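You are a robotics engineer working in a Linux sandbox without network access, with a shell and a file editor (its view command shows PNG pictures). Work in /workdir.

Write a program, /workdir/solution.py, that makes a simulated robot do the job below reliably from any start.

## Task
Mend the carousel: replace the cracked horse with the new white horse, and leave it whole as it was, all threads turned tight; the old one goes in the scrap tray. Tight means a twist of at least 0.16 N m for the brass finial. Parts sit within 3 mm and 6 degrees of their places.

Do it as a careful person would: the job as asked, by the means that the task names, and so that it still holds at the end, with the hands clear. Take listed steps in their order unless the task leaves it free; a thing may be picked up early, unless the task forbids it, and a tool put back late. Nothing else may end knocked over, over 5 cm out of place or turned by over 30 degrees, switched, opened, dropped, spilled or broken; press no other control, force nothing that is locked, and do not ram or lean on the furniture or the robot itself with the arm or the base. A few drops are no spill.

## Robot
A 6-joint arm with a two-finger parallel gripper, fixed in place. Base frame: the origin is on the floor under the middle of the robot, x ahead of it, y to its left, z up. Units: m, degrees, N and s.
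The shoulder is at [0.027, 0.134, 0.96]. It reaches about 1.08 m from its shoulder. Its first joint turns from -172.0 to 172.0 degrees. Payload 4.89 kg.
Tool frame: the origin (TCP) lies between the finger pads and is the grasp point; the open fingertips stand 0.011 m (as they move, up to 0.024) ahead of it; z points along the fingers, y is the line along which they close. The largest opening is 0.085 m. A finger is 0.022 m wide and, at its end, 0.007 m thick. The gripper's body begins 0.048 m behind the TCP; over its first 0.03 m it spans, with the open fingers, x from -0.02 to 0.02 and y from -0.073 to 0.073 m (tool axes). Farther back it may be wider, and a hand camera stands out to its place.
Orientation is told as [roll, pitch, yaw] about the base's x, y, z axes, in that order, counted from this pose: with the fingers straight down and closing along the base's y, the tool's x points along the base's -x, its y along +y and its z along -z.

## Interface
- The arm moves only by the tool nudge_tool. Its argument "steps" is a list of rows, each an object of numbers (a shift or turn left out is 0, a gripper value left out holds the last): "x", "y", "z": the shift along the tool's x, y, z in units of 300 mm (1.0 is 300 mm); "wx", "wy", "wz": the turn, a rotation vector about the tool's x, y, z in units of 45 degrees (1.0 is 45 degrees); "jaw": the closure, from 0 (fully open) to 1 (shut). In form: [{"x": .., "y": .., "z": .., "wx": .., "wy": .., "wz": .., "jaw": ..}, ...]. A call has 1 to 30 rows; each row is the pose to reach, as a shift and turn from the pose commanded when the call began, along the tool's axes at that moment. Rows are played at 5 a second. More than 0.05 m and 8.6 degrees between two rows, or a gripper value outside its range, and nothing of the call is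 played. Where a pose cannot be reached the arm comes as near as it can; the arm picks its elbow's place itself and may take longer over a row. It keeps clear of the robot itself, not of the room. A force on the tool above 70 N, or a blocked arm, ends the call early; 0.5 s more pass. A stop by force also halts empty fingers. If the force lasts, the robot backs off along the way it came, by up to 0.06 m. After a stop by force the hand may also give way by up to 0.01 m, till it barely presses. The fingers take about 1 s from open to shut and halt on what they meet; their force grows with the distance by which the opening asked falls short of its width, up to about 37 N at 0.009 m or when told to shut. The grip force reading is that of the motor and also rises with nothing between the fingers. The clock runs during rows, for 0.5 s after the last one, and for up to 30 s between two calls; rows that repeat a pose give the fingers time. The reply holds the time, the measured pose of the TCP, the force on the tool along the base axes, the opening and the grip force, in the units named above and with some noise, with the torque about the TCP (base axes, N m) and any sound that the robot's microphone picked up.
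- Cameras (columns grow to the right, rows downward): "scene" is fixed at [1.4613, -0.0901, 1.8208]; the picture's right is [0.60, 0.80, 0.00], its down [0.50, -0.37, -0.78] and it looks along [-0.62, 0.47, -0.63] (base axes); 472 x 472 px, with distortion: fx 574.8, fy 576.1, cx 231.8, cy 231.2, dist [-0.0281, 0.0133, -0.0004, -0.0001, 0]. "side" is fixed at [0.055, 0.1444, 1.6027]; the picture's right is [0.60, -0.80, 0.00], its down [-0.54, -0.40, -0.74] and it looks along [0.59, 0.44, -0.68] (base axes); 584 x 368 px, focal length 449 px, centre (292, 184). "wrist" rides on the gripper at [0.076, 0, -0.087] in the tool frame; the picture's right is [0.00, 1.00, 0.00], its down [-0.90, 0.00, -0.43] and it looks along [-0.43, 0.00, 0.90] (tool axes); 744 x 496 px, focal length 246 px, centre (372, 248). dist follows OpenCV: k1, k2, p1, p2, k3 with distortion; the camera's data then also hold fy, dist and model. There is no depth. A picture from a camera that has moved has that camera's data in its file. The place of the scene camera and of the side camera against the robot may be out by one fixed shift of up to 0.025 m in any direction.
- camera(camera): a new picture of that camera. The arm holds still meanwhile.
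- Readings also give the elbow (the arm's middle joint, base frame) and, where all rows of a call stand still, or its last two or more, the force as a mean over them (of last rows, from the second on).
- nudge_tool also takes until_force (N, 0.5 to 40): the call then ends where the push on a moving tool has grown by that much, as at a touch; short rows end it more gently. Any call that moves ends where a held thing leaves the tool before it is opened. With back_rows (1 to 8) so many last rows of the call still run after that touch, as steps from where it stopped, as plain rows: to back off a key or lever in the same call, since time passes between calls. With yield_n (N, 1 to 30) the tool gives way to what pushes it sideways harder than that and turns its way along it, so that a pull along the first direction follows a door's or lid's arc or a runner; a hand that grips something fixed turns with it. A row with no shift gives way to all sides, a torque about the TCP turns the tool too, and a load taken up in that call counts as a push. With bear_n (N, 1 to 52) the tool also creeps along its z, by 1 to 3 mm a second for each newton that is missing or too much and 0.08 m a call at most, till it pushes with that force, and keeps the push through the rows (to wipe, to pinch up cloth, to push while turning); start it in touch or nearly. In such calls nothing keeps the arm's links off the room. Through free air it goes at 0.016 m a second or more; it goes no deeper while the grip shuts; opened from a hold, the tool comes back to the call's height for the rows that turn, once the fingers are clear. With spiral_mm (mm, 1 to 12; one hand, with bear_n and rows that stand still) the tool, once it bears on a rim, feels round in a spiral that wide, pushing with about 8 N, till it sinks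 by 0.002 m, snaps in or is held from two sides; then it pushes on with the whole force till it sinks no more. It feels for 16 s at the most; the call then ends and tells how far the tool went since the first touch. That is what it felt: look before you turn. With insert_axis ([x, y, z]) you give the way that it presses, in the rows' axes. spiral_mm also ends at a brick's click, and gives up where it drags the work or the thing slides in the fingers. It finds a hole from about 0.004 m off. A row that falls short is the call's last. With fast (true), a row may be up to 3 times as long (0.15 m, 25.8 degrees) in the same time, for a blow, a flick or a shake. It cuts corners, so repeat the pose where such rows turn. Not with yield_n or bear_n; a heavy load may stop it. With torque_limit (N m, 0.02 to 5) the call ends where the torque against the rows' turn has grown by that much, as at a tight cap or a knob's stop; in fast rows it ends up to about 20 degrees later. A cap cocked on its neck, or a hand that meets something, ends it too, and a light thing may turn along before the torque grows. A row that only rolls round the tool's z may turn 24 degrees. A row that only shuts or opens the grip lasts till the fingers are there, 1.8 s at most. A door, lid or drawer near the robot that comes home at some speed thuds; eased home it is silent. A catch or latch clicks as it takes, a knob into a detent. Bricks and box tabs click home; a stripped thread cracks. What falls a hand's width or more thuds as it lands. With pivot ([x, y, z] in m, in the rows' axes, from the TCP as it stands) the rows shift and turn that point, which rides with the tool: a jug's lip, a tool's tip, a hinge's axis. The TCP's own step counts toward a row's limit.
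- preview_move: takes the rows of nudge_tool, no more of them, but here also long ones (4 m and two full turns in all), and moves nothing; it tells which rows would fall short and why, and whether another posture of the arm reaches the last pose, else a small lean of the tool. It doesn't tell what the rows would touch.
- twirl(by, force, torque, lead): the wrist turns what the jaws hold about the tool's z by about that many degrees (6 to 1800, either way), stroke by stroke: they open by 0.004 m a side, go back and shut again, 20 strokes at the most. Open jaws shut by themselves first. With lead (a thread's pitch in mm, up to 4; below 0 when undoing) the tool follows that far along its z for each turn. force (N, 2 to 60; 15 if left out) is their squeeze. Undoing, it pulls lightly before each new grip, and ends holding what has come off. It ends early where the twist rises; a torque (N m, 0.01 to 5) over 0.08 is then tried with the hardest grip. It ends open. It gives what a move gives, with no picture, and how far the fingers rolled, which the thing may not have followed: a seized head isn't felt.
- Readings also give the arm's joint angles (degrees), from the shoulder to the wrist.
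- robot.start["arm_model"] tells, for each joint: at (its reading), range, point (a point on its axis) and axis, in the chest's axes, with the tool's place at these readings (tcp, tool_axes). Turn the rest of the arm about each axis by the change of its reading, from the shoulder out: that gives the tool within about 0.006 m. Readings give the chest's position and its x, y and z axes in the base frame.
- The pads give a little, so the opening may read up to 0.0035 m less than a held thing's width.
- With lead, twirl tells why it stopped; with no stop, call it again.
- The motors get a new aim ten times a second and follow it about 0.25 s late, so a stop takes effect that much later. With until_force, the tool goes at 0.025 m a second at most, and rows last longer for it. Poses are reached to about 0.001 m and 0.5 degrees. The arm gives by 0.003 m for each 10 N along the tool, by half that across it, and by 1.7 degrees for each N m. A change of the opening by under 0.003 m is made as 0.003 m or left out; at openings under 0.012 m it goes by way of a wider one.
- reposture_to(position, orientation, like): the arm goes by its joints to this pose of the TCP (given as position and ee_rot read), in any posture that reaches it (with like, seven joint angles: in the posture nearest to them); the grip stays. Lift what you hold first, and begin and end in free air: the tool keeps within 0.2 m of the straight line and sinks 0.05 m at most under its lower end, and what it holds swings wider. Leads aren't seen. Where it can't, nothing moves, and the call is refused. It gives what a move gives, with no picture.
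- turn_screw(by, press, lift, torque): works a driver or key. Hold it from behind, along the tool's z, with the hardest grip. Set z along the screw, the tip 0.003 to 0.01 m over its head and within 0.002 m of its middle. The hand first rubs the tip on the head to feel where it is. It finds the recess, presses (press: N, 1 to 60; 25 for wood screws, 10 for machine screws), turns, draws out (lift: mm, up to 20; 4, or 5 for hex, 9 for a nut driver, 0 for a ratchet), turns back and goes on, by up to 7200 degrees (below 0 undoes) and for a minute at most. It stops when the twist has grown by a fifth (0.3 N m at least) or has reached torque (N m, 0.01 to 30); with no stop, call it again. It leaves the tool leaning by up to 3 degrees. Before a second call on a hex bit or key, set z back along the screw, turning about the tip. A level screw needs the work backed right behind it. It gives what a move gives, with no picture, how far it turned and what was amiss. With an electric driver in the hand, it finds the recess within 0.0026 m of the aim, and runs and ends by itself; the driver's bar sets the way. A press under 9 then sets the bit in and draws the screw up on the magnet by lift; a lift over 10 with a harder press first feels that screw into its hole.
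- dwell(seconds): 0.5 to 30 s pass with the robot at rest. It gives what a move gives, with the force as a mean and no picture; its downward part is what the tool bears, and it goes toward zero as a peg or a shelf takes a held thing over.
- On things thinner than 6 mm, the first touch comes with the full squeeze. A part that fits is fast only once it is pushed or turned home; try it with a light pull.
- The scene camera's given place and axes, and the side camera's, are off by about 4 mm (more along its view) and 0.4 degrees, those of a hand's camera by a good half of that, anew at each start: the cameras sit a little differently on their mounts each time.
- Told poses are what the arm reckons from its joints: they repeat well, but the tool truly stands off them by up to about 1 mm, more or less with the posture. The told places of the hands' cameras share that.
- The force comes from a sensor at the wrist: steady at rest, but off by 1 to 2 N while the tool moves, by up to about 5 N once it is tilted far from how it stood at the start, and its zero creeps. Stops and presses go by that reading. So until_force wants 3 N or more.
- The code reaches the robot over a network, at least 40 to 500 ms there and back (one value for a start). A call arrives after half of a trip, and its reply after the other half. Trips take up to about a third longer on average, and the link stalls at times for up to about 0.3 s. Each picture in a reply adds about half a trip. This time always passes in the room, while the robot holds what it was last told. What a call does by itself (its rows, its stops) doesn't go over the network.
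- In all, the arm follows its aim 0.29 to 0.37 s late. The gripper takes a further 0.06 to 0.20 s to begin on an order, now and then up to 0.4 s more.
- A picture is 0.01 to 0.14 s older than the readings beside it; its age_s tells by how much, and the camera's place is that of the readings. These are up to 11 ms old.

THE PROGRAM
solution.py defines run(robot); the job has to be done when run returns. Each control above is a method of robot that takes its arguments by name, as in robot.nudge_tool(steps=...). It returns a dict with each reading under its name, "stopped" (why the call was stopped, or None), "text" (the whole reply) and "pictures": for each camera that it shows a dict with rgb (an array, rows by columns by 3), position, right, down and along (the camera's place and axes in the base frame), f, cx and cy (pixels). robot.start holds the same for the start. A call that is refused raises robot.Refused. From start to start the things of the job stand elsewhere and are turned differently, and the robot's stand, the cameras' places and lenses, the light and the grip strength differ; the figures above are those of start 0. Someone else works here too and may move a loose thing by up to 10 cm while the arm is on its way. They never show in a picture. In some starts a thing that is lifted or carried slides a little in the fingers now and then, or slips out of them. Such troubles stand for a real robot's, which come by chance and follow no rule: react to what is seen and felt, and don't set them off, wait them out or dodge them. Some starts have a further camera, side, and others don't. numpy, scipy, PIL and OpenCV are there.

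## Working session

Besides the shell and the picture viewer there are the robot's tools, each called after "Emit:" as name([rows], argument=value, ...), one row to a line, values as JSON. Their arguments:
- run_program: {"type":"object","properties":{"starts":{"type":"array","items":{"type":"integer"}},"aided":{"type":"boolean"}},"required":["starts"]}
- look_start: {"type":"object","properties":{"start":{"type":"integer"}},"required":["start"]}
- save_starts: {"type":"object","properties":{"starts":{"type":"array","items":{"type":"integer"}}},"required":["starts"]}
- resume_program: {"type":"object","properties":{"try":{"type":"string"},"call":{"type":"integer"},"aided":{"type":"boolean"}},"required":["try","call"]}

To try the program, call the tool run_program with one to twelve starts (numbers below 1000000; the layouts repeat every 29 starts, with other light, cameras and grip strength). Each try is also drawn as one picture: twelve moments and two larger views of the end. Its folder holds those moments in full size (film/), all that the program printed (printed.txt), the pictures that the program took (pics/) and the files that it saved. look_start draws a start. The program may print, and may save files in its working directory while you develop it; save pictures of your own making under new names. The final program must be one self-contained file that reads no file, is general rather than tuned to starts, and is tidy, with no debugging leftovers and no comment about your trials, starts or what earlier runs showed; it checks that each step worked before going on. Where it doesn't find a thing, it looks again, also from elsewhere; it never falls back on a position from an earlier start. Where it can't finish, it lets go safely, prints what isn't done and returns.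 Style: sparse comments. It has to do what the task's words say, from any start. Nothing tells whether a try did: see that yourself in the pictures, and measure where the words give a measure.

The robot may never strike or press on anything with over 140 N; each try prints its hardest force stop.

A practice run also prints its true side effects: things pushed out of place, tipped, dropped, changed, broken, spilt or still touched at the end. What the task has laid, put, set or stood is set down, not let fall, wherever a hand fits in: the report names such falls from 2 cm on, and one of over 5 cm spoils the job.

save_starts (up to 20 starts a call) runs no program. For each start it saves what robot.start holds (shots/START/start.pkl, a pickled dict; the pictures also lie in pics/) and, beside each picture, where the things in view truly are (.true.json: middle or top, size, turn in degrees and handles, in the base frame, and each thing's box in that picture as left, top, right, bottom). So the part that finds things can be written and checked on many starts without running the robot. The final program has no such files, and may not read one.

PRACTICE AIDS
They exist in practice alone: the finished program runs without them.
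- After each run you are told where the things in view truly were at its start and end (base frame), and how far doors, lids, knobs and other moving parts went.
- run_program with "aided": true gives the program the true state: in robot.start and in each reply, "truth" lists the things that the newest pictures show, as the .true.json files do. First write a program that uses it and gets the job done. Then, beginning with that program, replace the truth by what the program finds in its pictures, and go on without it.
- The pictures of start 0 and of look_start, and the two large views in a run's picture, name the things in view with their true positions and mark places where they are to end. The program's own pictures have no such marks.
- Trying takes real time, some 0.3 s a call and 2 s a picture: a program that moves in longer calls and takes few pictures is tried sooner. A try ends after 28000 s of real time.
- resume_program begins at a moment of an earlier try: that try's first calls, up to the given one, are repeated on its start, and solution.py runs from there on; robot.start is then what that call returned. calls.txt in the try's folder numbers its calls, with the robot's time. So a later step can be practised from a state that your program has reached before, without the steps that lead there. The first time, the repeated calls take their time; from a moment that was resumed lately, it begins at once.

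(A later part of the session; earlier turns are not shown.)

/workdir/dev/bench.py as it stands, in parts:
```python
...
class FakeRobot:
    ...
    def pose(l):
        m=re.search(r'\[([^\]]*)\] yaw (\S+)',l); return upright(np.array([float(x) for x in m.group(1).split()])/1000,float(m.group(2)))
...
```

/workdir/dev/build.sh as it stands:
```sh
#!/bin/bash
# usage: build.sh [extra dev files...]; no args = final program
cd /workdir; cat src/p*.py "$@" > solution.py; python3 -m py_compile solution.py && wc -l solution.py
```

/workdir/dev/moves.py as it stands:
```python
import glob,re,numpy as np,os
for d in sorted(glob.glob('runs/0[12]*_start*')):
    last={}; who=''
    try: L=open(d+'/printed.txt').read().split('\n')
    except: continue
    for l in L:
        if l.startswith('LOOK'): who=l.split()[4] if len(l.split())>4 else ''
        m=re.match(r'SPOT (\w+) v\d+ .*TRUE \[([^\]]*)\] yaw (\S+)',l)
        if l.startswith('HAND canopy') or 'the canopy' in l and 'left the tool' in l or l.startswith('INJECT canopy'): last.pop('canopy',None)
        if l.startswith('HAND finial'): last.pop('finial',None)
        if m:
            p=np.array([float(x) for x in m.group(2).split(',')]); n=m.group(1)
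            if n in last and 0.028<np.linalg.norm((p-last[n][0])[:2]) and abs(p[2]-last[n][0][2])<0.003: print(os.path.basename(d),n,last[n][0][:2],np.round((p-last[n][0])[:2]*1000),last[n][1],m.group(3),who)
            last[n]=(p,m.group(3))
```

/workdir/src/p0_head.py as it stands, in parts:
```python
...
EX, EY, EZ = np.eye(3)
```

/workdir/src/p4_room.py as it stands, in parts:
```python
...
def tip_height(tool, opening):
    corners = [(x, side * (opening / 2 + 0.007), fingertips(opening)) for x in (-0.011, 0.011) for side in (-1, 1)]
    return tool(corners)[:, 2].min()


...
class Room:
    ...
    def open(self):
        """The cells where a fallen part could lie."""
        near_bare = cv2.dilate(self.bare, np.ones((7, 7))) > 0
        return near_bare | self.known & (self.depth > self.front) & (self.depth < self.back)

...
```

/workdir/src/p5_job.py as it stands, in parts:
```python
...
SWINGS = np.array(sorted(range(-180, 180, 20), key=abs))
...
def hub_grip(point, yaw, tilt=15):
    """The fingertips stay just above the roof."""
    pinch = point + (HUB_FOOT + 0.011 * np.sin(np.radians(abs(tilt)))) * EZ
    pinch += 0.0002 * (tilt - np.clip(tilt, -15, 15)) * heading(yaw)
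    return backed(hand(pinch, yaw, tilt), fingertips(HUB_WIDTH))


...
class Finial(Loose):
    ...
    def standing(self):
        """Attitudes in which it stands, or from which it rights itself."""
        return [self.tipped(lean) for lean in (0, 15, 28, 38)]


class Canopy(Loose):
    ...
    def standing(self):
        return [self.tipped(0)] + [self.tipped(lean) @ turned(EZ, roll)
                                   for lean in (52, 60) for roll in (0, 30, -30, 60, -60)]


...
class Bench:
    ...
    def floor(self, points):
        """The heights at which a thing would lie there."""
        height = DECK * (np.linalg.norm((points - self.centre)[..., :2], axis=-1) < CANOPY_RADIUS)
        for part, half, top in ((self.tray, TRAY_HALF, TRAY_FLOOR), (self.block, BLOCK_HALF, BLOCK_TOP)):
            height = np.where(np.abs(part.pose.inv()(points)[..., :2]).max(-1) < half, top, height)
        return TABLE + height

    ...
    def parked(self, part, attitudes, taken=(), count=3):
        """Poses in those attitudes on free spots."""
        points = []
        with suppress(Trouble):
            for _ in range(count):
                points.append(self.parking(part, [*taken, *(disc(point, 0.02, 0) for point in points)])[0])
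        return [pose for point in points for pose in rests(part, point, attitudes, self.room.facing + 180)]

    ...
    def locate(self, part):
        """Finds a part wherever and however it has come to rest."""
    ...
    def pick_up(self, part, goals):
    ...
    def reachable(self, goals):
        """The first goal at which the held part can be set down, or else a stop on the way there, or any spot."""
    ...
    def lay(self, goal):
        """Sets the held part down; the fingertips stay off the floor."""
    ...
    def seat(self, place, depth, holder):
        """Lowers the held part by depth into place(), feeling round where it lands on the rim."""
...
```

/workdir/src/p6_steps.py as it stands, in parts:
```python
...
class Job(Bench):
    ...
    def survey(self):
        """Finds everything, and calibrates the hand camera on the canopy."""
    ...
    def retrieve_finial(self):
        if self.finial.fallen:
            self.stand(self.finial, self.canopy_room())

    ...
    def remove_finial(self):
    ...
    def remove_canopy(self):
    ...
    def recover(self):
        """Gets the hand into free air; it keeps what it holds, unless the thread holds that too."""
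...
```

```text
truly, at the start (base frame, m): carousel base middle [0.475, 0.674, 0.899], turned 20.0 degrees; white horse middle [0.649, 0.604, 0.855], turned -34.0 degrees; white horse middle [0.522, 0.692, 0.891], turned 110.0 degrees; white horse middle [0.457, 0.72, 0.891], turned -160.0 degrees; white horse middle [0.428, 0.656, 0.891], turned -70.0 degrees; striped canopy middle [0.475, 0.674, 0.961], turned 20.0 degrees; brass finial middle [0.475, 0.674, 1.004], turned 20.0 degrees; cracked horse middle [0.493, 0.627, 0.891], turned 20.0 degrees; scrap tray top [0.255, 0.665, 0.804], turned 0.0 degrees
truly, at the end (base frame, m): carousel base middle [0.475, 0.674, 0.899], turned 20.0 degrees; white horse middle [0.493, 0.627, 0.891], turned 20.0 degrees; white horse middle [0.522, 0.692, 0.891], turned 110.0 degrees; white horse middle [0.457, 0.721, 0.891], turned -160.0 degrees; white horse middle [0.428, 0.656, 0.891], turned -70.0 degrees; striped canopy middle [0.475, 0.675, 0.961], turned 20.0 degrees; brass finial middle [0.475, 0.674, 1.004], turned 85.0 degrees; cracked horse middle [0.249, 0.659, 0.811], turned -58.0 degrees; scrap tray top [0.255, 0.665, 0.804], turned 0.0 degrees; scrap tray middle [0.255, 0.665, 0.817], turned 0.0 degrees; wooden block middle [0.648, 0.605, 0.808], turned -34.0 degrees
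truly, parts that move: top wrapping sideboard drawer slides from 0 (shut) to 308 (open) mm: 0 at the start, 0 to 0 on the way, 0 at the end; middle wrapping sideboard drawer slides from 0 (shut) to 308 (open) mm: 0 at the start, 0 to 0 on the way, 0 at the end
                                                                                                                                                                                                                                                                                                                                                                                                                                                                                                                                                                                                                                                                                                                                                                                                                                                                                                                                                                                                                                                                                                                                                                                                                                                                                                                                                                                                                                                                                                                                                                                                                                                                                                                                                                                                                                                                                                                                                                                                                                                                                                                                                                                                                          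                                                                                                                                                                                                                                                                                                                                                                        .

start 69: the program ran to its end; ended at 507 s after 244 calls; force stops 0; side effects: none; picture: runs/029_start69/film.png
truly, at the start (base frame, m): carousel base middle [0.477, 0.629, 0.899], turned -10.0 degrees; white horse middle [0.655, 0.584, 0.855], turned -24.0 degrees; white horse middle [0.526, 0.622, 0.891], turned 80.0 degrees; white horse middle [0.484, 0.678, 0.891], turned 170.0 degrees; white horse middle [0.427, 0.637, 0.891], turned -100.0 degrees; striped canopy middle [0.477, 0.629, 0.961], turned -10.0 degrees; brass finial middle [0.477, 0.629, 1.004], turned -10.0 degrees; cracked horse middle [0.469, 0.58, 0.891], turned -10.0 degrees; scrap tray top [0.255, 0.615, 0.804], turned 0.0 degrees; tissue box middle [-0.001, 0.679, 0.836], turned 18.0 degrees
truly, at the end (base frame, m): carousel base middle [0.477, 0.629, 0.899], turned -10.0 degrees; white horse middle [0.469, 0.58, 0.891], turned -10.0 degrees; white horse middle [0.526, 0.622, 0.891], turned 80.0 degrees; striped canopy middle [0.477, 0.628, 0.961], turned -10.0 degrees; brass finial middle [0.477, 0.629, 1.004], turned 57.0 degrees; cracked horse middle [0.251, 0.607, 0.811], turned -27.0 degrees; scrap tray top [0.255, 0.614, 0.804], turned 0.0 degrees; scrap tray middle [0.255, 0.614, 0.817], turned 0.0 degrees; wooden block middle [0.654, 0.584, 0.808], turned -24.0 degrees
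truly, parts that move: top wrapping sideboard drawer slides from 0 (shut) to 308 (open) mm: 0 at the start, 0 to 0 on the way, 0 at the end; middle wrapping sideboard drawer slides from 0 (shut) to 308 (open) mm: 0 at the start, 0 to 0 on the way, 0 at the end
                                                                                                                                                                                                                                                                                                                                                                                                                                                                                                                                                                                                                                                                                                                                                                                                                                                                                                                                                                                                                                                                                                                                                                                                                                                                                                                                                                                                                                                                                                                                                                                                                                                                                                                                                                                                                                                                                                                                                                                                                                                                                                                                                                                                                          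                                                                                                                                                                                                                                                                                                                                                                        .

start 70: the program ran to its end; ended at 449 s after 247 calls; force stops 0; side effects: none; picture: runs/029_start70/film.png
truly, at the start (base frame, m): carousel base middle [0.475, 0.643, 0.899], turned 13.0 degrees; white horse middle [0.677, 0.521, 0.855], turned 18.0 degrees; white horse middle [0.524, 0.655, 0.891], turned 103.0 degrees; white horse middle [0.463, 0.692, 0.891], turned -167.0 degrees; white horse middle [0.426, 0.631, 0.891], turned -77.0 degrees; striped canopy middle [0.475, 0.643, 0.961], turned 13.0 degrees; brass finial middle [0.475, 0.643, 1.004], turned 13.0 degrees; cracked horse middle [0.487, 0.595, 0.891], turned 13.0 degrees; scrap tray top [0.255, 0.565, 0.804], turned 0.0 degrees; tissue box middle [-0.001, 0.629, 0.836], turned 18.0 degrees
truly, at the end (base frame, m): carousel base middle [0.475, 0.644, 0.899], turned 13.0 degrees; white horse middle [0.486, 0.595, 0.891], turned 12.0 degrees; white horse middle [0.523, 0.656, 0.891], turned 103.0 degrees; white horse middle [0.463, 0.692, 0.891], turned -167.0 degrees; white horse middle [0.426, 0.632, 0.891], turned -77.0 degrees; striped canopy middle [0.475, 0.644, 0.961], turned 12.0 degrees; brass finial middle [0.475, 0.644, 1.004], turned 113.0 degrees; cracked horse middle [0.252, 0.558, 0.811], turned -27.0 degrees; scrap tray top [0.255, 0.565, 0.804], turned 0.0 degrees; scrap tray middle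 [0.255, 0.565, 0.817], turned 0.0 degrees; wooden block middle [0.676, 0.52, 0.808], turned 18.0 degrees
truly, parts that move: top wrapping sideboard drawer slides from 0 (shut) to 308 (open) mm: 0 at the start, 0 to 0 on the way, 0 at the end; middle wrapping sideboard drawer slides from 0 (shut) to 308 (open) mm: 0 at the start, 0 to 0 on the way, 0 at the end
                                                                                                                                                                                                                                                                                                                                                                                                                                                                                                                                                                                                                                                                                                                                                                                                                                                                                                                                                                                                                                                                                                                                                                                                                                                                                                                                                                                                                                                                                                                                                                                                                                                                                                                                                                                                                                                                                                                                                                                                                                                                                                                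                                                                                                                                                                                                                                                                                                                                                                                                                                                                                  .
```

```bash
cd /workdir; grep -h "Could not\|Not done" runs/029_*/printed.txt | cut -c1-120 | sort | uniq -c; python3 dev/moves.py | grep ^029; python3 dev/st.py 029_start67 30 | cut -c1-200; for d in runs/02[89]_*; do grep "twirl" $d/printed.txt | tail -1 | sed 's/.*T\(-\?[0-9.]*\) w/T\1 w/' | cut -c1-200; done | head -8
```

```text
029_start62 canopy [0.495 0.801] [52.  8.] -5.0 -5.0 close_canopy.take_canopy.sight.look
== 029_start67
87: lay finial 307,854,800 l0 c0
111: lay canopy 427,884,800 l0 c0
141: lay cracked horse 355,746,807 l80 c-148
155: see cracked horse v28 near 305,715,810: 0.83 312,722,811 l90 c-147 T 311,723,811 l90
222: see finial v42 near 308,855,810: 0.75 307,854,816 l4 c-108 T 308,854,815 l0
321: The carousel is mended.
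T-0.01 w0.0381 g0 q6 -37 the twist at the wrist rose to the torque asked for ['fingers rolled: 0.0', 'strokes: 2']
T0.02 w0.0380 g0 q6 -30 the twist at the wrist rose to the torque asked for ['fingers rolled: 7.0', 'strokes: 2']
T0.00 w0.0381 g0 q6 -24 the twist at the wrist rose to the torque asked for ['fingers rolled: 8.0', 'strokes: 2']
T0.00 w0.0380 g0 q6 -45 the twist at the wrist rose to the torque asked for ['fingers rolled: 7.0', 'strokes: 2']
T0.00 w0.0382 g0 q6 -28 the twist at the wrist rose to the torque asked for ['fingers rolled: 0.0', 'strokes: 2']
T-0.03 w0.0381 g0 q6 -37 the twist at the wrist rose to the torque asked for ['fingers rolled: 8.0', 'strokes: 2']
T0.01 w0.0374 g0 q6 -25 the twist at the wrist rose to the torque asked for ['fingers rolled: 10.0', 'strokes: 2']
T-0.01 w0.0389 g0 q6 -26 the twist at the wrist rose to the torque asked for ['fingers rolled: 14.0', 'strokes: 2']
```

```bash
cd /workdir && grep -h -o "\['[^]]*\]" runs/02[5-9]_*/printed.txt | sed 's/[0-9.]\+/N/g' | sort | uniq -c | sort -rn | head; cat > dev/t_tilt.py <<'EOF'

def run(robot):
    job = Job(robot); canopy = job.canopy
    job.survey(); job.remove_finial(); job.retrieve_finial(); job.remove_canopy()
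    for tilt in (30, 45, -30, -45, -58):
        Canopy.holds = lambda self, pose, askew, floor: [(pose @ hub_grip(0 * EZ, yaw, tilt), self.width) for yaw in SWINGS if tip_height(pose @ hub_grip(0 * EZ, yaw, tilt), self.width + 0.014) > floor(pose.p) + 0.002]
        print('TILT', tilt)
        try:
            job.locate(canopy)
            goals = job.parked(canopy, canopy.standing())
            job.pick_up(canopy, goals)
            job.lay(job.reachable(goals))
        except Trouble as e:
            print('Could not', e); job.recover()
    job.locate(canopy)
    print(' ' * 2600 + '.')
EOF
dev/build.sh dev/hook.py dev/t_tilt.py
```

```text
    143 ['vN', 'vN', 'vN']
     48 ['fingers rolled: N', 'strokes: N']
      2 ['heard: thud']
      1 ['vN', 'vN']
      1 ['heard: thud, thud']
2031 solution.py
```

Emit:
run_program(starts=[67,74], aided=true)

```text
start 67: the program ran to its end; ended at 453 s after 177 calls; force stops 0; side effects: none; picture: runs/030_start67/film.png
truly, at the start (base frame, m): carousel base middle [0.522, 0.709, 0.899], turned 23.0 degrees; white horse middle [0.74, 0.655, 0.855], turned -22.0 degrees; white horse middle [0.568, 0.73, 0.891], turned 113.0 degrees; white horse middle [0.502, 0.755, 0.891], turned -157.0 degrees; white horse middle [0.476, 0.689, 0.891], turned -67.0 degrees; striped canopy middle [0.522, 0.709, 0.961], turned 23.0 degrees; brass finial middle [0.522, 0.709, 1.004], turned 23.0 degrees; cracked horse middle [0.542, 0.664, 0.891], turned 23.0 degrees; scrap tray top [0.305, 0.715, 0.804], turned 0.0 degrees
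truly, at the end (base frame, m): carousel base middle [0.522, 0.709, 0.899], turned 23.0 degrees; white horse middle [0.74, 0.655, 0.855], turned -22.0 degrees; white horse middle [0.568, 0.73, 0.891], turned 113.0 degrees; white horse middle [0.502, 0.755, 0.891], turned -157.0 degrees; white horse middle [0.477, 0.689, 0.891], turned -67.0 degrees; striped canopy middle [0.427, 0.884, 0.827], turned 161.0 degrees; brass finial middle [0.307, 0.854, 0.815], turned 87.0 degrees; cracked horse middle [0.542, 0.664, 0.891], turned 23.0 degrees; scrap tray top [0.305, 0.715, 0.804], turned 0.0 degrees; scrap tray middle [0.305, 0.715, 0.817], turned 0.0 degrees; tissue box middle [0.049, 0.779, 0.836], turned 18.0 degrees; top wrapping sideboard drawer middle [0.4, 0.724, 0.63], slid to 0.0 (shut 0.0, open 0.308)
truly, parts that move: top wrapping sideboard drawer slides from 0 (shut) to 308 (open) mm: 0 at the start, 0 to 0 on the way, 0 at the end
                                                                                                                                                                                                                                                                                                                                                                                                                                                                                                                                                                                                                                                                                                                                                                                                                                                                                                                                                                                                                                                                                                                                                                                                                                                                                                                                                                                                                                                                                           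                                                                                                                                                                                                                                                                                                                                                                                                                                                                                                                                                                                                                                                                                                                                                                                                                                                                                                                                                                                                                                                                                                       .

start 74: the program ran to its end; ended at 405 s after 179 calls; force stops 0; side effects: none; picture: runs/030_start74/film.png
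truly, at the start (base frame, m): carousel base middle [0.617, 0.605, 0.899], turned 4.0 degrees; white horse middle [0.813, 0.544, 0.855], turned -10.0 degrees; white horse middle [0.667, 0.609, 0.891], turned 94.0 degrees; white horse middle [0.567, 0.601, 0.891], turned -86.0 degrees; striped canopy middle [0.617, 0.605, 0.961], turned 4.0 degrees; brass finial middle [0.617, 0.605, 1.004], turned 4.0 degrees; cracked horse middle [0.621, 0.555, 0.891], turned 4.0 degrees; scrap tray top [0.405, 0.615, 0.804], turned 0.0 degrees
truly, at the end (base frame, m): carousel base middle [0.617, 0.605, 0.899], turned 4.0 degrees; white horse middle [0.813, 0.544, 0.855], turned -10.0 degrees; white horse middle [0.667, 0.609, 0.891], turned 94.0 degrees; white horse middle [0.613, 0.654, 0.891], turned -176.0 degrees; white horse middle [0.567, 0.6, 0.891], turned -86.0 degrees; striped canopy middle [0.567, 0.779, 0.827], turned 135.0 degrees; brass finial middle [0.448, 0.764, 0.815], turned 70.0 degrees; cracked horse middle [0.621, 0.555, 0.891], turned 4.0 degrees; scrap tray top [0.405, 0.615, 0.804], turned 0.0 degrees; scrap tray middle [0.405, 0.615, 0.817], turned 0.0 degrees; wooden block middle [0.812, 0.544, 0.808], turned -10.0 degrees; leaflet middle [0.949, 0.754, 0.933], turned -2.0 degrees; top wrapping sideboard drawer middle [0.5, 0.624, 0.63], slid to 0.0 (shut 0.0, open 0.308)
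truly, parts that move: top wrapping sideboard drawer slides from 0 (shut) to 308 (open) mm: 0 at the start, 0 to 0 on the way, 0 at the end
                                                                                                                                                                                                                                                                                                                                                                                                                                                                                                                                                                                                                                                                                                                                                                                                                                                                                                                                                                                                                                                                                                                                                                                                                                                                                                                                                                                                                                                                                                                                                                                                                                                                                                                                                                                                                                                                                                                                                                                                                                                                                                                                                                                                                                                                                                                                                   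                                                                                                                                                                                                                                               .
```

```bash
cd /workdir && for s in 67 74; do sed -n '/^TILT/,$p' runs/030_start$s/printed.txt | grep "TILT\|Could\|HAND\|grip.touch\|grip.jaws\|lay.touch" | cut -c1-175; done
```

```text
TILT 30
  #97 220.0 pick_up.grip.touch [0.4189, 0.8808, 0.8657] [0.0, -30.1, 23.1] F[-0.4, 1.2, 0.1] T-0.06 w0.0444 g0 q6 37  
  #100 224.9 pick_up.grip.jaws [0.4183, 0.8816, 0.8657] [0.0, -30.2, 23.1] F[-0.11, 1.24, -0.01] T-0.06 w0.0295 g35 q6 38  
HAND canopy [427.2 884.1 825.5] yaw 38.0 lean 0.4 sup 0.68 moved [-0.2  0.1 -0.4]  TRUE [0.427, 0.884, 0.853] yaw 68.0 tilt 0 z [0.825, 0.881]
  #105 235.2 lay.touch [0.4224, 0.8771, 0.866] [0.1, -30.1, 57.8] F[-0.6, 0.5, 0.0] T-0.04 w0.0295 g35 q6 2 stopped in row 10: TOUCH 
TILT 45
  #116 273.0 pick_up.grip.touch [0.4185, 0.878, 0.8645] [0.0, -44.9, 38.0] F[-0.8, 1.5, -0.1] T-0.14 w0.0439 g0 q6 19  
  #117 274.9 pick_up.grip.jaws [0.4184, 0.8779, 0.8646] [0.0, -45.3, 38.0] F[-0.96, 1.71, 0.23] T-0.19 w0.0300 g35 q6 19  
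HAND canopy [427.2 884.6 824.9] yaw 61.1 lean 0.2 sup 0.66 moved [ 0.2 -0.1 -0.2]  TRUE [0.428, 0.885, 0.852] yaw 91.0 tilt 0 z [0.824, 0.88]
  #122 284.9 lay.touch [0.4215, 0.8746, 0.8646] [0.0, -45.6, 60.5] F[-1.2, 1.1, 0.4] T-0.12 w0.0300 g35 q6 -1 stopped in row 10: TOUCH 
TILT -30
  #133 325.4 pick_up.grip.touch [0.4294, 0.8752, 0.8659] [0.1, 30.1, -79.3] F[-0.8, -1.0, 0.0] T-0.03 w0.0444 g0 q6 137  
  #136 330.4 pick_up.grip.jaws [0.4289, 0.8761, 0.866] [0.1, 30.1, -79.3] F[-0.65, -0.56, -0.14] T-0.03 w0.0000 g26 q6 137  
Could not the canopy is not in the fingers
TILT -45
  #150 376.6 pick_up.grip.touch [0.4827, 0.8858, 0.8648] [-0.2, 45.1, -157.1] F[-0.4, 1.9, -0.6] T-0.18 w0.0449 g0 q6 -149  
  #154 382.8 pick_up.grip.jaws [0.4822, 0.8867, 0.8649] [0.2, 45.2, -156.8] F[-0.2, 2.17, -0.25] T-0.20 w0.0295 g35 q6 -149  
HAND canopy [427.6 889.1 824.7] yaw 134.4 lean 5.6 sup 0.85 moved [ 0.2  4.3 -0.2]  TRUE [0.427, 0.886, 0.852] yaw 165.0 tilt 6 z [0.816, 0.888]
  #160 403.2 lay.touch [0.4266, 0.875, 0.8661] [-0.1, 39.5, -93.3] F[-0.8, -0.3, 0.3] T0.01 w0.0293 g34 q6 154 stopped in row 10: TOUCH 
TILT -58
Could not the canopy lies where the fingers cannot get at it
TILT 30
  #101 197.4 pick_up.grip.touch [0.5581, 0.7795, 0.8652] [0.5, -30.2, 3.0] F[1.6, 1.0, 0.1] T-0.05 w0.0436 g0 q6 48  
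  #104 201.4 pick_up.grip.jaws [0.5582, 0.7807, 0.8656] [0.3, -30.4, 3.2] F[1.78, 0.75, 0.01] T-0.07 w0.0296 g36 q6 48  
HAND canopy [565.6 780.  825.6] yaw 30.0 lean 0.3 sup 0.73 moved [-0.7 -0.7  0.4]  TRUE [0.566, 0.779, 0.853] yaw 60.0 tilt 1 z [0.824, 0.882]
  #109 210.9 lay.touch [0.5616, 0.7749, 0.8657] [-0.1, -29.8, 49.2] F[1.9, 0.1, -1.6] T0.11 w0.0292 g36 q6 -0 stopped in row 10: TOUCH 
TILT 45
  #119 243.1 pick_up.grip.touch [0.5576, 0.7757, 0.8645] [0.1, -45.4, 29.8] F[2.1, 1.4, -0.1] T-0.03 w0.0428 g0 q6 17  
  #120 244.8 pick_up.grip.jaws [0.5575, 0.7757, 0.8645] [0.1, -45.4, 29.8] F[1.9, 1.41, -0.03] T-0.03 w0.0300 g36 q6 17  
HAND canopy [566.8 780.  825.2] yaw 62.5 lean 0.2 sup 0.68 moved [ 0.2 -0.7  0.3]  TRUE [0.567, 0.779, 0.852] yaw 93.0 tilt 0 z [0.825, 0.88]
  #125 253.9 lay.touch [0.5618, 0.7714, 0.8642] [0.0, -45.4, 62.6] F[1.8, 1.2, -0.5] T0.13 w0.0300 g35 q6 -12 stopped in row 10: TOUCH 
TILT -30
  #136 291.2 pick_up.grip.touch [0.5595, 0.7775, 0.8661] [0.1, 30.2, -157.3] F[1.6, 0.8, 0.2] T0.01 w0.0444 g0 q6 -153  
  #137 292.8 pick_up.grip.jaws [0.5594, 0.7775, 0.8661] [0.0, 30.2, -157.4] F[1.93, 0.66, 0.13] T0.07 w0.0296 g36 q6 -153  
HAND canopy [567.2 779.3 825.2] yaw 114.8 lean 0.6 sup 0.88 moved [ 0.5 -0.7  0. ]  TRUE [0.568, 0.779, 0.853] yaw 145.0 tilt 0 z [0.825, 0.881]
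  #143 312.0 lay.touch [0.5644, 0.7724, 0.866] [-0.1, 30.6, -105.3] F[0.9, 0.0, -0.8] T0.08 w0.0292 g35 q6 153 stopped in row 10: TOUCH 
TILT -45
  #156 352.3 pick_up.grip.touch [0.558, 0.7739, 0.8645] [0.0, 45.0, -145.0] F[1.3, 0.8, 0.5] T0.00 w0.0428 g0 q6 -168  
  #157 353.9 pick_up.grip.jaws [0.5582, 0.7738, 0.8646] [0.0, 45.1, -144.9] F[1.38, 0.92, 0.28] T0.03 w0.0296 g36 q6 -168  
HAND canopy [566.9 780.4 823.8] yaw 104.5 lean 0.3 sup 0.97 moved [ 0.7 -0.1 -1. ]  TRUE [0.567, 0.779, 0.852] yaw 135.0 tilt 0 z [0.824, 0.88]
  #162 361.8 lay.touch [0.5569, 0.7756, 0.8646] [0.0, 44.7, -155.1] F[2.3, 1.6, 0.1] T-0.01 w0.0296 g36 q6 -158 stopped in row 10: TOUCH 
TILT -58
Could not the canopy lies where the fingers cannot get at it
```

```bash
cd /workdir && python3 - <<'EOF'
from dev.ed import sub
sub(5,"for tilt in (15, 30, -30, 45, -45, -58)","for tilt in (15, 30, -30, 45, -45)")
EOF
cp -r src dev/src_v4; dev/build.sh dev/hook.py
```

```text
2015 solution.py
```

Emit:
run_program(starts=[72,73,75,76,77,79,83,84,85,86], aided=true)

```text
start 72: the program ran to its end; ended at 463 s after 234 calls; force stops 0; side effects: none; picture: runs/031_start72/film.png
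truly, at the start (base frame, m): carousel base middle [0.517, 0.594, 0.899], turned 4.0 degrees; white horse middle [0.749, 0.622, 0.855], turned -5.0 degrees; white horse middle [0.567, 0.598, 0.891], turned 94.0 degrees; white horse middle [0.512, 0.644, 0.891], turned -176.0 degrees; white horse middle [0.467, 0.59, 0.891], turned -86.0 degrees; striped canopy middle [0.517, 0.594, 0.961], turned 4.0 degrees; brass finial middle [0.517, 0.594, 1.004], turned 4.0 degrees; cracked horse middle [0.521, 0.544, 0.891], turned 4.0 degrees; scrap tray top [0.305, 0.615, 0.804], turned 0.0 degrees; scrap tray middle [0.305, 0.615, 0.817], turned 0.0 degrees
truly, at the end (base frame, m): carousel base middle [0.517, 0.594, 0.899], turned 4.0 degrees; white horse middle [0.521, 0.544, 0.891], turned 4.0 degrees; white horse middle [0.567, 0.598, 0.891], turned 94.0 degrees; white horse middle [0.513, 0.644, 0.891], turned -176.0 degrees; white horse middle [0.467, 0.59, 0.891], turned -86.0 degrees; striped canopy middle [0.517, 0.594, 0.961], turned 4.0 degrees; brass finial middle [0.517, 0.594, 1.004], turned 67.0 degrees; cracked horse middle [0.301, 0.607, 0.811], turned -32.0 degrees; scrap tray top [0.305, 0.614, 0.804], turned 0.0 degrees; scrap tray middle [0.305, 0.614, 0.817], turned 0.0 degrees
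truly, parts that move: top wrapping sideboard drawer slides from 0 (shut) to 308 (open) mm: 0 at the start, 0 to 0 on the way, 0 at the end; middle wrapping sideboard drawer slides from 0 (shut) to 308 (open) mm: 0 at the start, 0 to 0 on the way, 0 at the end
                                                                                                                                                                                                                                                                                                                                                                                                                                                                                                                                                                                                                                                                                                                                                                                                                                                                                                                                                                                                                                                                                                                                                                                                                                                                                                                                                                                                                                                                                                                                                                                                                                                                                                                                                                                                                                                                                                                                                                                                                                                                                                                                                                                                                          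                                                                                                                                                                                                                                                                                                                                                                        .

start 73: the program ran to its end; ended at 481 s after 227 calls; force stops 0; side effects: none; picture: runs/031_start73/film.png
truly, at the start (base frame, m): carousel base middle [0.424, 0.555, 0.899], turned 14.0 degrees; white horse middle [0.591, 0.492, 0.855], turned 2.0 degrees; white horse middle [0.472, 0.568, 0.891], turned 104.0 degrees; white horse middle [0.411, 0.603, 0.891], turned -166.0 degrees; white horse middle [0.376, 0.542, 0.891], turned -76.0 degrees; striped canopy middle [0.424, 0.555, 0.961], turned 14.0 degrees; brass finial middle [0.424, 0.555, 1.004], turned 14.0 degrees; cracked horse middle [0.437, 0.507, 0.891], turned 14.0 degrees; scrap tray top [0.205, 0.565, 0.804], turned 0.0 degrees
truly, at the end (base frame, m): carousel base middle [0.424, 0.555, 0.899], turned 14.0 degrees; white horse middle [0.438, 0.506, 0.891], turned 14.0 degrees; white horse middle [0.472, 0.568, 0.891], turned 104.0 degrees; white horse middle [0.411, 0.603, 0.891], turned -166.0 degrees; white horse middle [0.376, 0.542, 0.891], turned -76.0 degrees; striped canopy middle [0.424, 0.555, 0.961], turned 14.0 degrees; brass finial middle [0.424, 0.555, 1.004], turned 84.0 degrees; cracked horse middle [0.202, 0.557, 0.811], turned -25.0 degrees; scrap tray top [0.205, 0.565, 0.804], turned 0.0 degrees; scrap tray middle [0.205, 0.565, 0.817], turned 0.0 degrees; wooden block middle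 [0.59, 0.492, 0.808], turned 2.0 degrees
truly, parts that move: top wrapping sideboard drawer slides from 0 (shut) to 308 (open) mm: 0 at the start, 0 to 0 on the way, 0 at the end; middle wrapping sideboard drawer slides from 0 (shut) to 308 (open) mm: 0 at the start, 0 to 0 on the way, 0 at the end
                                                                                                                                                                                                                                                                                                                                                                                                                                                                                                                                                                                                                                                                                                                                                                                                                                                                                                                                                                                                                                                                                                                                                                                                                                                                                                                                                                                                                                                                                                                                                                                                                                                                                                                                                                                                                                                                                                                                                                                                                                                                                                                                                                                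                                                                                                                                                                                                                                                                                                                                                                                                                  .

start 75: the program ran to its end; ended at 462 s after 249 calls; force stops 0; side effects: none; picture: runs/031_start75/film.png
truly, at the start (base frame, m): carousel base middle [0.462, 0.596, 0.899], turned -19.0 degrees; white horse middle [0.704, 0.581, 0.855], turned -3.0 degrees; white horse middle [0.509, 0.581, 0.891], turned 71.0 degrees; white horse middle [0.478, 0.644, 0.891], turned 161.0 degrees; white horse middle [0.414, 0.612, 0.891], turned -109.0 degrees; striped canopy middle [0.462, 0.596, 0.961], turned -19.0 degrees; brass finial middle [0.462, 0.596, 1.004], turned -19.0 degrees; cracked horse middle [0.446, 0.549, 0.891], turned -19.0 degrees; scrap tray top [0.255, 0.615, 0.804], turned 0.0 degrees; tissue box middle [-0.001, 0.679, 0.836], turned 18.0 degrees
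truly, at the end (base frame, m): carousel base middle [0.462, 0.596, 0.899], turned -19.0 degrees; white horse middle [0.446, 0.549, 0.891], turned -20.0 degrees; white horse middle [0.509, 0.581, 0.891], turned 71.0 degrees; white horse middle [0.477, 0.644, 0.891], turned 161.0 degrees; white horse middle [0.414, 0.612, 0.891], turned -109.0 degrees; striped canopy middle [0.462, 0.597, 0.961], turned -19.0 degrees; brass finial middle [0.462, 0.596, 1.004], turned 52.0 degrees; cracked horse middle [0.25, 0.609, 0.811], turned -37.0 degrees; scrap tray top [0.255, 0.615, 0.804], turned 0.0 degrees; scrap tray middle [0.255, 0.615, 0.817], turned 0.0 degrees
truly, parts that move: top wrapping sideboard drawer slides from 0 (shut) to 308 (open) mm: 0 at the start, 0 to 0 on the way, 0 at the end; middle wrapping sideboard drawer slides from 0 (shut) to 308 (open) mm: 0 at the start, 0 to 0 on the way, 0 at the end
                                                                                                                                                                                                                                                                                                                                                                                                                                                                                                                                                                                                                                                                                                                                                                                                                                                                                                                                                                                                                                                                                                                                                                                                                                                                                                                                                                                                                                                                                                                           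                                                                                                                                                                                                                                                                                                                                                                                                                                                                                                                                                                                                                                                                                                                                                                                                                                                                                                                                                                                                                                                                       .

start 76: the program ran to its end; ended at 438 s after 232 calls; force stops 0; side effects: none; picture: runs/031_start76/film.png
truly, at the start (base frame, m): carousel base middle [0.458, 0.594, 0.899], turned 5.0 degrees; white horse middle [0.645, 0.502, 0.855], turned -30.0 degrees; white horse middle [0.508, 0.6, 0.891], turned 95.0 degrees; white horse middle [0.452, 0.644, 0.891], turned -175.0 degrees; white horse middle [0.408, 0.588, 0.891], turned -85.0 degrees; striped canopy middle [0.458, 0.594, 0.961], turned 5.0 degrees; brass finial middle [0.458, 0.594, 1.004], turned 5.0 degrees; cracked horse middle [0.464, 0.544, 0.891], turned 5.0 degrees; scrap tray top [0.255, 0.565, 0.804], turned 0.0 degrees; scrap tray middle [0.255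, 0.565, 0.817], turned 0.0 degrees
truly, at the end (base frame, m): carousel base middle [0.458, 0.594, 0.899], turned 5.0 degrees; white horse middle [0.464, 0.544, 0.891], turned 5.0 degrees; white horse middle [0.508, 0.6, 0.891], turned 95.0 degrees; white horse middle [0.452, 0.644, 0.891], turned -175.0 degrees; white horse middle [0.408, 0.588, 0.891], turned -85.0 degrees; striped canopy middle [0.458, 0.593, 0.961], turned 6.0 degrees; brass finial middle [0.458, 0.594, 1.004], turned 63.0 degrees; cracked horse middle [0.25, 0.56, 0.811], turned -33.0 degrees; scrap tray top [0.255, 0.564, 0.804], turned 0.0 degrees; scrap tray middle [0.255, 0.564, 0.817], turned 0.0 degrees; wooden block middle [0.644, 0.503, 0.808], turned -30.0 degrees
truly, parts that move: top wrapping sideboard drawer slides from 0 (shut) to 308 (open) mm: 0 at the start, 0 to 0 on the way, 0 at the end; middle wrapping sideboard drawer slides from 0 (shut) to 308 (open) mm: 0 at the start, 0 to 0 on the way, 0 at the end
                                                                                                                                                                                                                                                                                                                                                                                                                                                                                                                                                                                                                                                                                                                                                                                                                                                                                                                                                                                                                                                                                                                                                                                                                                                                                                                                                                                                                               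                                                                                                                                                                                                                                                                                                                                                                                                                                                                                                                                                                                                                                                                                                                                                                                                                                                                                                                                                                                                                                                                                                                                                                   .

start 77: the program ran to its end; ended at 511 s after 256 calls; force stops 0; side effects: none; picture: runs/031_start77/film.png
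truly, at the start (base frame, m): carousel base middle [0.622, 0.593, 0.899], turned -30.0 degrees; white horse middle [0.858, 0.476, 0.855], turned -5.0 degrees; white horse middle [0.666, 0.569, 0.891], turned 60.0 degrees; white horse middle [0.646, 0.637, 0.891], turned 150.0 degrees; white horse middle [0.578, 0.617, 0.891], turned -120.0 degrees; striped canopy middle [0.622, 0.593, 0.961], turned -30.0 degrees; brass finial middle [0.622, 0.593, 1.004], turned -30.0 degrees; cracked horse middle [0.598, 0.549, 0.891], turned -30.0 degrees; scrap tray top [0.405, 0.515, 0.804], turned 0.0 degrees
truly, at the end (base frame, m): carousel base middle [0.622, 0.593, 0.899], turned -30.0 degrees; white horse middle [0.598, 0.549, 0.891], turned -30.0 degrees; white horse middle [0.666, 0.569, 0.891], turned 60.0 degrees; white horse middle [0.646, 0.637, 0.891], turned 150.0 degrees; white horse middle [0.579, 0.617, 0.891], turned -120.0 degrees; striped canopy middle [0.622, 0.593, 0.961], turned -30.0 degrees; brass finial middle [0.622, 0.593, 1.004], turned 33.0 degrees; cracked horse middle [0.401, 0.508, 0.811], turned -30.0 degrees; scrap tray top [0.405, 0.515, 0.804], turned 0.0 degrees; scrap tray middle [0.405, 0.515, 0.817], turned 0.0 degrees
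truly, parts that move: top wrapping sideboard drawer slides from 0 (shut) to 308 (open) mm: 0 at the start, 0 to 0 on the way, 0 at the end; middle wrapping sideboard drawer slides from 0 (shut) to 308 (open) mm: 0 at the start, 0 to 0 on the way, 0 at the end
                                                                                                                                                                                                                                                                                                                                                                                                                                                                                                                                                                                                                                                                                                                                                                                                                                                                                                                                                                                                                                                                                                                                                                                                                                                                                                                                                                                                                                                                                                                                                                                                                                                                                                                                                                                                                                                                                                                                                                                                                                                                                                                                                                                                                          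                                                                                                                                                                                                                                                                                                                                                                        .

start 79: the program ran to its end; ended at 485 s after 271 calls; force stops 0; side effects: none; picture: runs/031_start79/film.png
truly, at the start (base frame, m): carousel base middle [0.514, 0.625, 0.899], turned 42.0 degrees; white horse middle [0.742, 0.531, 0.855], turned -29.0 degrees; white horse middle [0.55, 0.66, 0.891], turned 132.0 degrees; white horse middle [0.479, 0.662, 0.891], turned -138.0 degrees; white horse middle [0.477, 0.591, 0.891], turned -48.0 degrees; striped canopy middle [0.514, 0.625, 0.961], turned 42.0 degrees; brass finial middle [0.514, 0.625, 1.004], turned 42.0 degrees; cracked horse middle [0.548, 0.589, 0.891], turned 42.0 degrees; scrap tray top [0.305, 0.565, 0.804], turned 0.0 degrees; scrap tray middle [0.305, 0.565, 0.817], turned 0.0 degrees
truly, at the end (base frame, m): carousel base middle [0.514, 0.625, 0.899], turned 42.0 degrees; white horse middle [0.548, 0.589, 0.891], turned 41.0 degrees; white horse middle [0.55, 0.66, 0.891], turned 132.0 degrees; white horse middle [0.477, 0.591, 0.891], turned -48.0 degrees; striped canopy middle [0.514, 0.626, 0.961], turned 42.0 degrees; brass finial middle [0.514, 0.625, 1.004], turned 112.0 degrees; cracked horse middle [0.304, 0.555, 0.811], turned -15.0 degrees; scrap tray top [0.305, 0.565, 0.804], turned 0.0 degrees; scrap tray middle [0.305, 0.565, 0.817], turned 0.0 degrees
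truly, parts that move: top wrapping sideboard drawer slides from 0 (shut) to 308 (open) mm: 0 at the start, 0 to 0 on the way, 0 at the end
                                                                                                                                                                                                                                                                                                                                                                                                                                                                                                                                                                                                                                                                                                                                                                                                                                                                                                                                                                                                                                                                                                                                                                                                                                                                                                                                                                                                                                                                                                                                                                                                                                                                                                                                                                                                                                                                                                                                                                                                                                                                                                                                                                                                                                                                                                                                                   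                                                                                                                                                                                                                                               .

start 83: the program ran to its end; ended at 506 s after 271 calls; force stops 0; side effects: none; picture: runs/031_start83/film.png
truly, at the start (base frame, m): carousel base middle [0.516, 0.598, 0.899], turned 42.0 degrees; white horse middle [0.703, 0.551, 0.855], turned -8.0 degrees; white horse middle [0.553, 0.632, 0.891], turned 132.0 degrees; white horse middle [0.482, 0.635, 0.891], turned -138.0 degrees; white horse middle [0.479, 0.564, 0.891], turned -48.0 degrees; striped canopy middle [0.516, 0.598, 0.961], turned 42.0 degrees; brass finial middle [0.516, 0.598, 1.004], turned 42.0 degrees; cracked horse middle [0.55, 0.562, 0.891], turned 42.0 degrees; scrap tray top [0.305, 0.565, 0.804], turned 0.0 degrees
truly, at the end (base frame, m): carousel base middle [0.516, 0.598, 0.899], turned 42.0 degrees; white horse middle [0.55, 0.562, 0.891], turned 42.0 degrees; white horse middle [0.553, 0.632, 0.891], turned 132.0 degrees; white horse middle [0.48, 0.564, 0.891], turned -48.0 degrees; striped canopy middle [0.516, 0.597, 0.961], turned 42.0 degrees; brass finial middle [0.516, 0.598, 1.004], turned 98.0 degrees; cracked horse middle [0.302, 0.557, 0.811], turned -17.0 degrees; scrap tray top [0.305, 0.565, 0.804], turned 0.0 degrees; scrap tray middle [0.305, 0.565, 0.817], turned 0.0 degrees; wooden block middle [0.702, 0.551, 0.808], turned -8.0 degrees
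truly, parts that move: top wrapping sideboard drawer slides from 0 (shut) to 308 (open) mm: 0 at the start, 0 to 0 on the way, 0 at the end; middle wrapping sideboard drawer slides from 0 (shut) to 308 (open) mm: 0 at the start, 0 to 0 on the way, 0 at the end
                                                                                                                                                                                                                                                                                                                                                                                                                                                                                                                                                                                                                                                                                                                                                                                                                                                                                                                                                                                                                                                                                                                                                                                                                                                                                                                                                                                                                                                                                                                                                                                                                                                                                                                                                                                                                                                                                                                                                                                                                                                                                                                                                                                                                          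                                                                                                                                                                                                                                                                                                                                                                        .

start 84: the program ran to its end; ended at 511 s after 261 calls; force stops 0; side effects: none; picture: runs/031_start84/film.png
truly, at the start (base frame, m): carousel base middle [0.468, 0.673, 0.899], turned 0.0 degrees; white horse middle [0.68, 0.614, 0.855], turned 14.0 degrees; white horse middle [0.518, 0.674, 0.891], turned 90.0 degrees; white horse middle [0.418, 0.672, 0.891], turned -90.0 degrees; striped canopy middle [0.468, 0.673, 0.961], turned 0.0 degrees; brass finial middle [0.468, 0.673, 1.004], turned 0.0 degrees; cracked horse middle [0.469, 0.623, 0.891], turned 0.0 degrees; scrap tray top [0.255, 0.665, 0.804], turned 0.0 degrees
truly, at the end (base frame, m): carousel base middle [0.468, 0.673, 0.899], turned 0.0 degrees; white horse middle [0.469, 0.623, 0.891], turned -1.0 degrees; white horse middle [0.518, 0.673, 0.891], turned 90.0 degrees; white horse middle [0.418, 0.672, 0.891], turned -90.0 degrees; striped canopy middle [0.468, 0.672, 0.961], turned -1.0 degrees; brass finial middle [0.468, 0.673, 1.004], turned 66.0 degrees; cracked horse middle [0.248, 0.658, 0.811], turned -60.0 degrees; scrap tray top [0.255, 0.665, 0.804], turned 0.0 degrees; scrap tray middle [0.255, 0.665, 0.817], turned 0.0 degrees
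truly, parts that move: top wrapping sideboard drawer slides from 0 (shut) to 308 (open) mm: 0 at the start, 0 to 0 on the way, 0 at the end; middle wrapping sideboard drawer slides from 0 (shut) to 308 (open) mm: 0 at the start, 0 to 0 on the way, 0 at the end
                                                                                                                                                                                                                                                                                                                                                                                                                                                                                                                                                                                                                                                                                                                                                                                                                                                                                                                                                                                                                                                                                                                                                                                                                                                                                                                                                                                                                                                                                                                                                                                                                                                                                                                                                                                                                                                                                                                                                                                                                                                                                                                                                                                                                          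                                                                                                                                                                                                                                                                                                                                                                        .

start 85: the program ran to its end; ended at 552 s after 263 calls; force stops 0; side effects: none; picture: runs/031_start85/film.png
truly, at the start (base frame, m): carousel base middle [0.464, 0.634, 0.899], turned 19.0 degrees; white horse middle [0.651, 0.534, 0.855], turned -2.0 degrees; white horse middle [0.511, 0.651, 0.891], turned 109.0 degrees; white horse middle [0.417, 0.616, 0.891], turned -71.0 degrees; striped canopy middle [0.464, 0.634, 0.961], turned 19.0 degrees; brass finial middle [0.464, 0.634, 1.004], turned 19.0 degrees; cracked horse middle [0.481, 0.587, 0.891], turned 19.0 degrees; scrap tray top [0.255, 0.615, 0.804], turned 0.0 degrees
truly, at the end (base frame, m): carousel base middle [0.464, 0.634, 0.899], turned 19.0 degrees; white horse middle [0.482, 0.586, 0.891], turned 18.0 degrees; white horse middle [0.511, 0.651, 0.891], turned 109.0 degrees; striped canopy middle [0.465, 0.633, 0.961], turned 19.0 degrees; brass finial middle [0.464, 0.634, 1.004], turned 88.0 degrees; cracked horse middle [0.251, 0.606, 0.811], turned -18.0 degrees; scrap tray top [0.255, 0.614, 0.804], turned 0.0 degrees; scrap tray middle [0.255, 0.614, 0.817], turned 0.0 degrees; wooden block middle [0.65, 0.534, 0.808], turned -2.0 degrees
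truly, parts that move: top wrapping sideboard drawer slides from 0 (shut) to 308 (open) mm: 0 at the start, 0 to 0 on the way, 0 at the end
                                                                                                                                                                                                                                                                                                                                                                                                                                                                                                                                                                                                                                                                                                                                                                                                                                                                                                                                                                                                                                                                                                                                                                                                                                                                                                                                                                                                                                                                                                                                                                                                                                                                                                                                                                                                                                                                                                                                                                                                                                                                                                                                                                                                                                                                                                                                                   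                                                                                                                                                                                                                                               .

start 86: the program ran to its end; ended at 455 s after 238 calls; force stops 0; side effects: none; picture: runs/031_start86/film.png
truly, at the start (base frame, m): carousel base middle [0.538, 0.506, 0.899], turned 2.0 degrees; white horse middle [0.712, 0.447, 0.855], turned 19.0 degrees; white horse middle [0.588, 0.509, 0.891], turned 92.0 degrees; white horse middle [0.535, 0.555, 0.891], turned -178.0 degrees; white horse middle [0.488, 0.502, 0.891], turned -88.0 degrees; striped canopy middle [0.538, 0.506, 0.961], turned 2.0 degrees; brass finial middle [0.538, 0.506, 1.004], turned 2.0 degrees; cracked horse middle [0.541, 0.456, 0.891], turned 2.0 degrees; scrap tray top [0.355, 0.515, 0.804], turned 0.0 degrees
truly, at the end (base frame, m): carousel base middle [0.538, 0.506, 0.899], turned 2.0 degrees; white horse middle [0.541, 0.455, 0.891], turned 2.0 degrees; white horse middle [0.587, 0.509, 0.891], turned 92.0 degrees; white horse middle [0.534, 0.556, 0.891], turned -178.0 degrees; white horse middle [0.488, 0.502, 0.891], turned -88.0 degrees; striped canopy middle [0.538, 0.505, 0.961], turned 2.0 degrees; brass finial middle [0.538, 0.506, 1.004], turned 67.0 degrees; cracked horse middle [0.353, 0.506, 0.811], turned -17.0 degrees; scrap tray top [0.355, 0.515, 0.804], turned 0.0 degrees; scrap tray middle [0.355, 0.515, 0.817], turned 0.0 degrees; wooden block middle [0.711, 0.447, 0.808], turned 19.0 degrees
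truly, parts that move: top wrapping sideboard drawer slides from 0 (shut) to 308 (open) mm: 0 at the start, 0 to 0 on the way, 0 at the end
                                                                                                                                                                                                                                                                                                                                                                                                                                                                                                                                                                                                                                                                                                                                                                                                                                                                                                                                                                                                                                                                                                                                                                                                                                                                                                                                                                                                                                                                                                                                                                                                                                                                                                                                                                                                                                                                                                                                                                                                                                                                                                                                                                                                                                                                                                                                                   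                                                                                                                                                                                                                                               .
```

```bash
cd /workdir && grep "Could not\|Not done" runs/031_*/printed.txt | cut -c1-150; python3 dev/moves.py | grep ^031; cat > dev/near.py <<'EOF'
import glob,sys,re,os
for tag in sys.argv[1:]:
  for d in sorted(glob.glob(f'runs/{tag}_*')):
    T=open(d+'/printed.txt').read()
    c=lambda k:len(re.findall(k,T))
    F=max(sum(float(x)**2 for x in m.split(','))**.5 for m in re.findall(r' F\[([^\]]*)\]',T))
    print(os.path.basename(d)[-2:],'h%d c%d t%d'%(c('fit_new.seat.touch'),c('close_canopy.seat.touch'),c('start_thread.touch')),'u%d s%d'%(c('unscrew.roll'),c(r'screw_on.roll')),'nf%d'%c('NOT FOUND'),'F%.0f'%F,re.findall('CPU (\d+)',T)[0],end=' | ')
EOF
python3 dev/near.py 028 029 031 2>/dev/null
```

```text
runs/031_start83/printed.txt:Could not fit the new horse: stopped in row 1: the held thing left the tool; the commanded pose is now the measured one.
58 h1 c1 t1 u10 s9 nf0 F4 20 | 64 h1 c2 t1 u10 s10 nf0 F3 19 | 67 h1 c0 t0 u10 s0 nf0 F4 36 | 71 h1 c6 t1 u10 s9 nf1 F4 19 | 74 h1 c2 t1 u10 s9 nf0 F4 20 | 78 h1 c2 t1 u10 s10 nf0 F5 105 | 80 h1 c2 t1 u10 s9 nf0 F5 45 | 81 h2 c2 t1 u10 s9 nf1 F5 19 | 82 h1 c2 t1 u10 s9 nf0 F3 22 | 87 h1 c4 t1 u10 s9 nf0 F3 18 | 59 h1 c2 t1 u10 s9 nf0 F4 13 | 60 h1 c2 t1 u10 s9 nf1 F5 14 | 61 h4 c2 t1 u10 s10 nf2 F5 14 | 62 h1 c2 t1 u10 s9 nf1 F5 13 | 63 h1 c2 t1 u10 s9 nf1 F5 15 | 65 h1 c2 t1 u10 s9 nf0 F4 13 | 66 h1 c2 t1 u10 s9 nf0 F4 13 | 67 h1 c2 t1 u10 s10 nf0 F4 14 | 68 h1 c2 t1 u10 s9 nf1 F3 14 | 69 h1 c2 t1 u10 s9 nf1 F4 13 | 70 h1 c2 t1 u10 s9 nf0 F6 13 | 72 h1 c2 t1 u10 s9 nf0 F4 14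 | 73 h1 c1 t1 u10 s9 nf1 F3 14 | 75 h1 c2 t1 u10 s9 nf0 F4 14 | 76 h1 c2 t1 u10 s9 nf0 F4 15 | 77 h2 c2 t1 u10 s9 nf0 F4 14 | 79 h1 c6 t1 u10 s9 nf1 F5 15 | 83 h1 c6 t1 u10 s9 nf2 F5 17 | 84 h1 c2 t1 u10 s9 nf2 F4 15 | 85 h1 c2 t1 u10 s9 nf0 F4 14 | 86 h1 c2 t1 u10 s9 nf1 F4 14 | 
```

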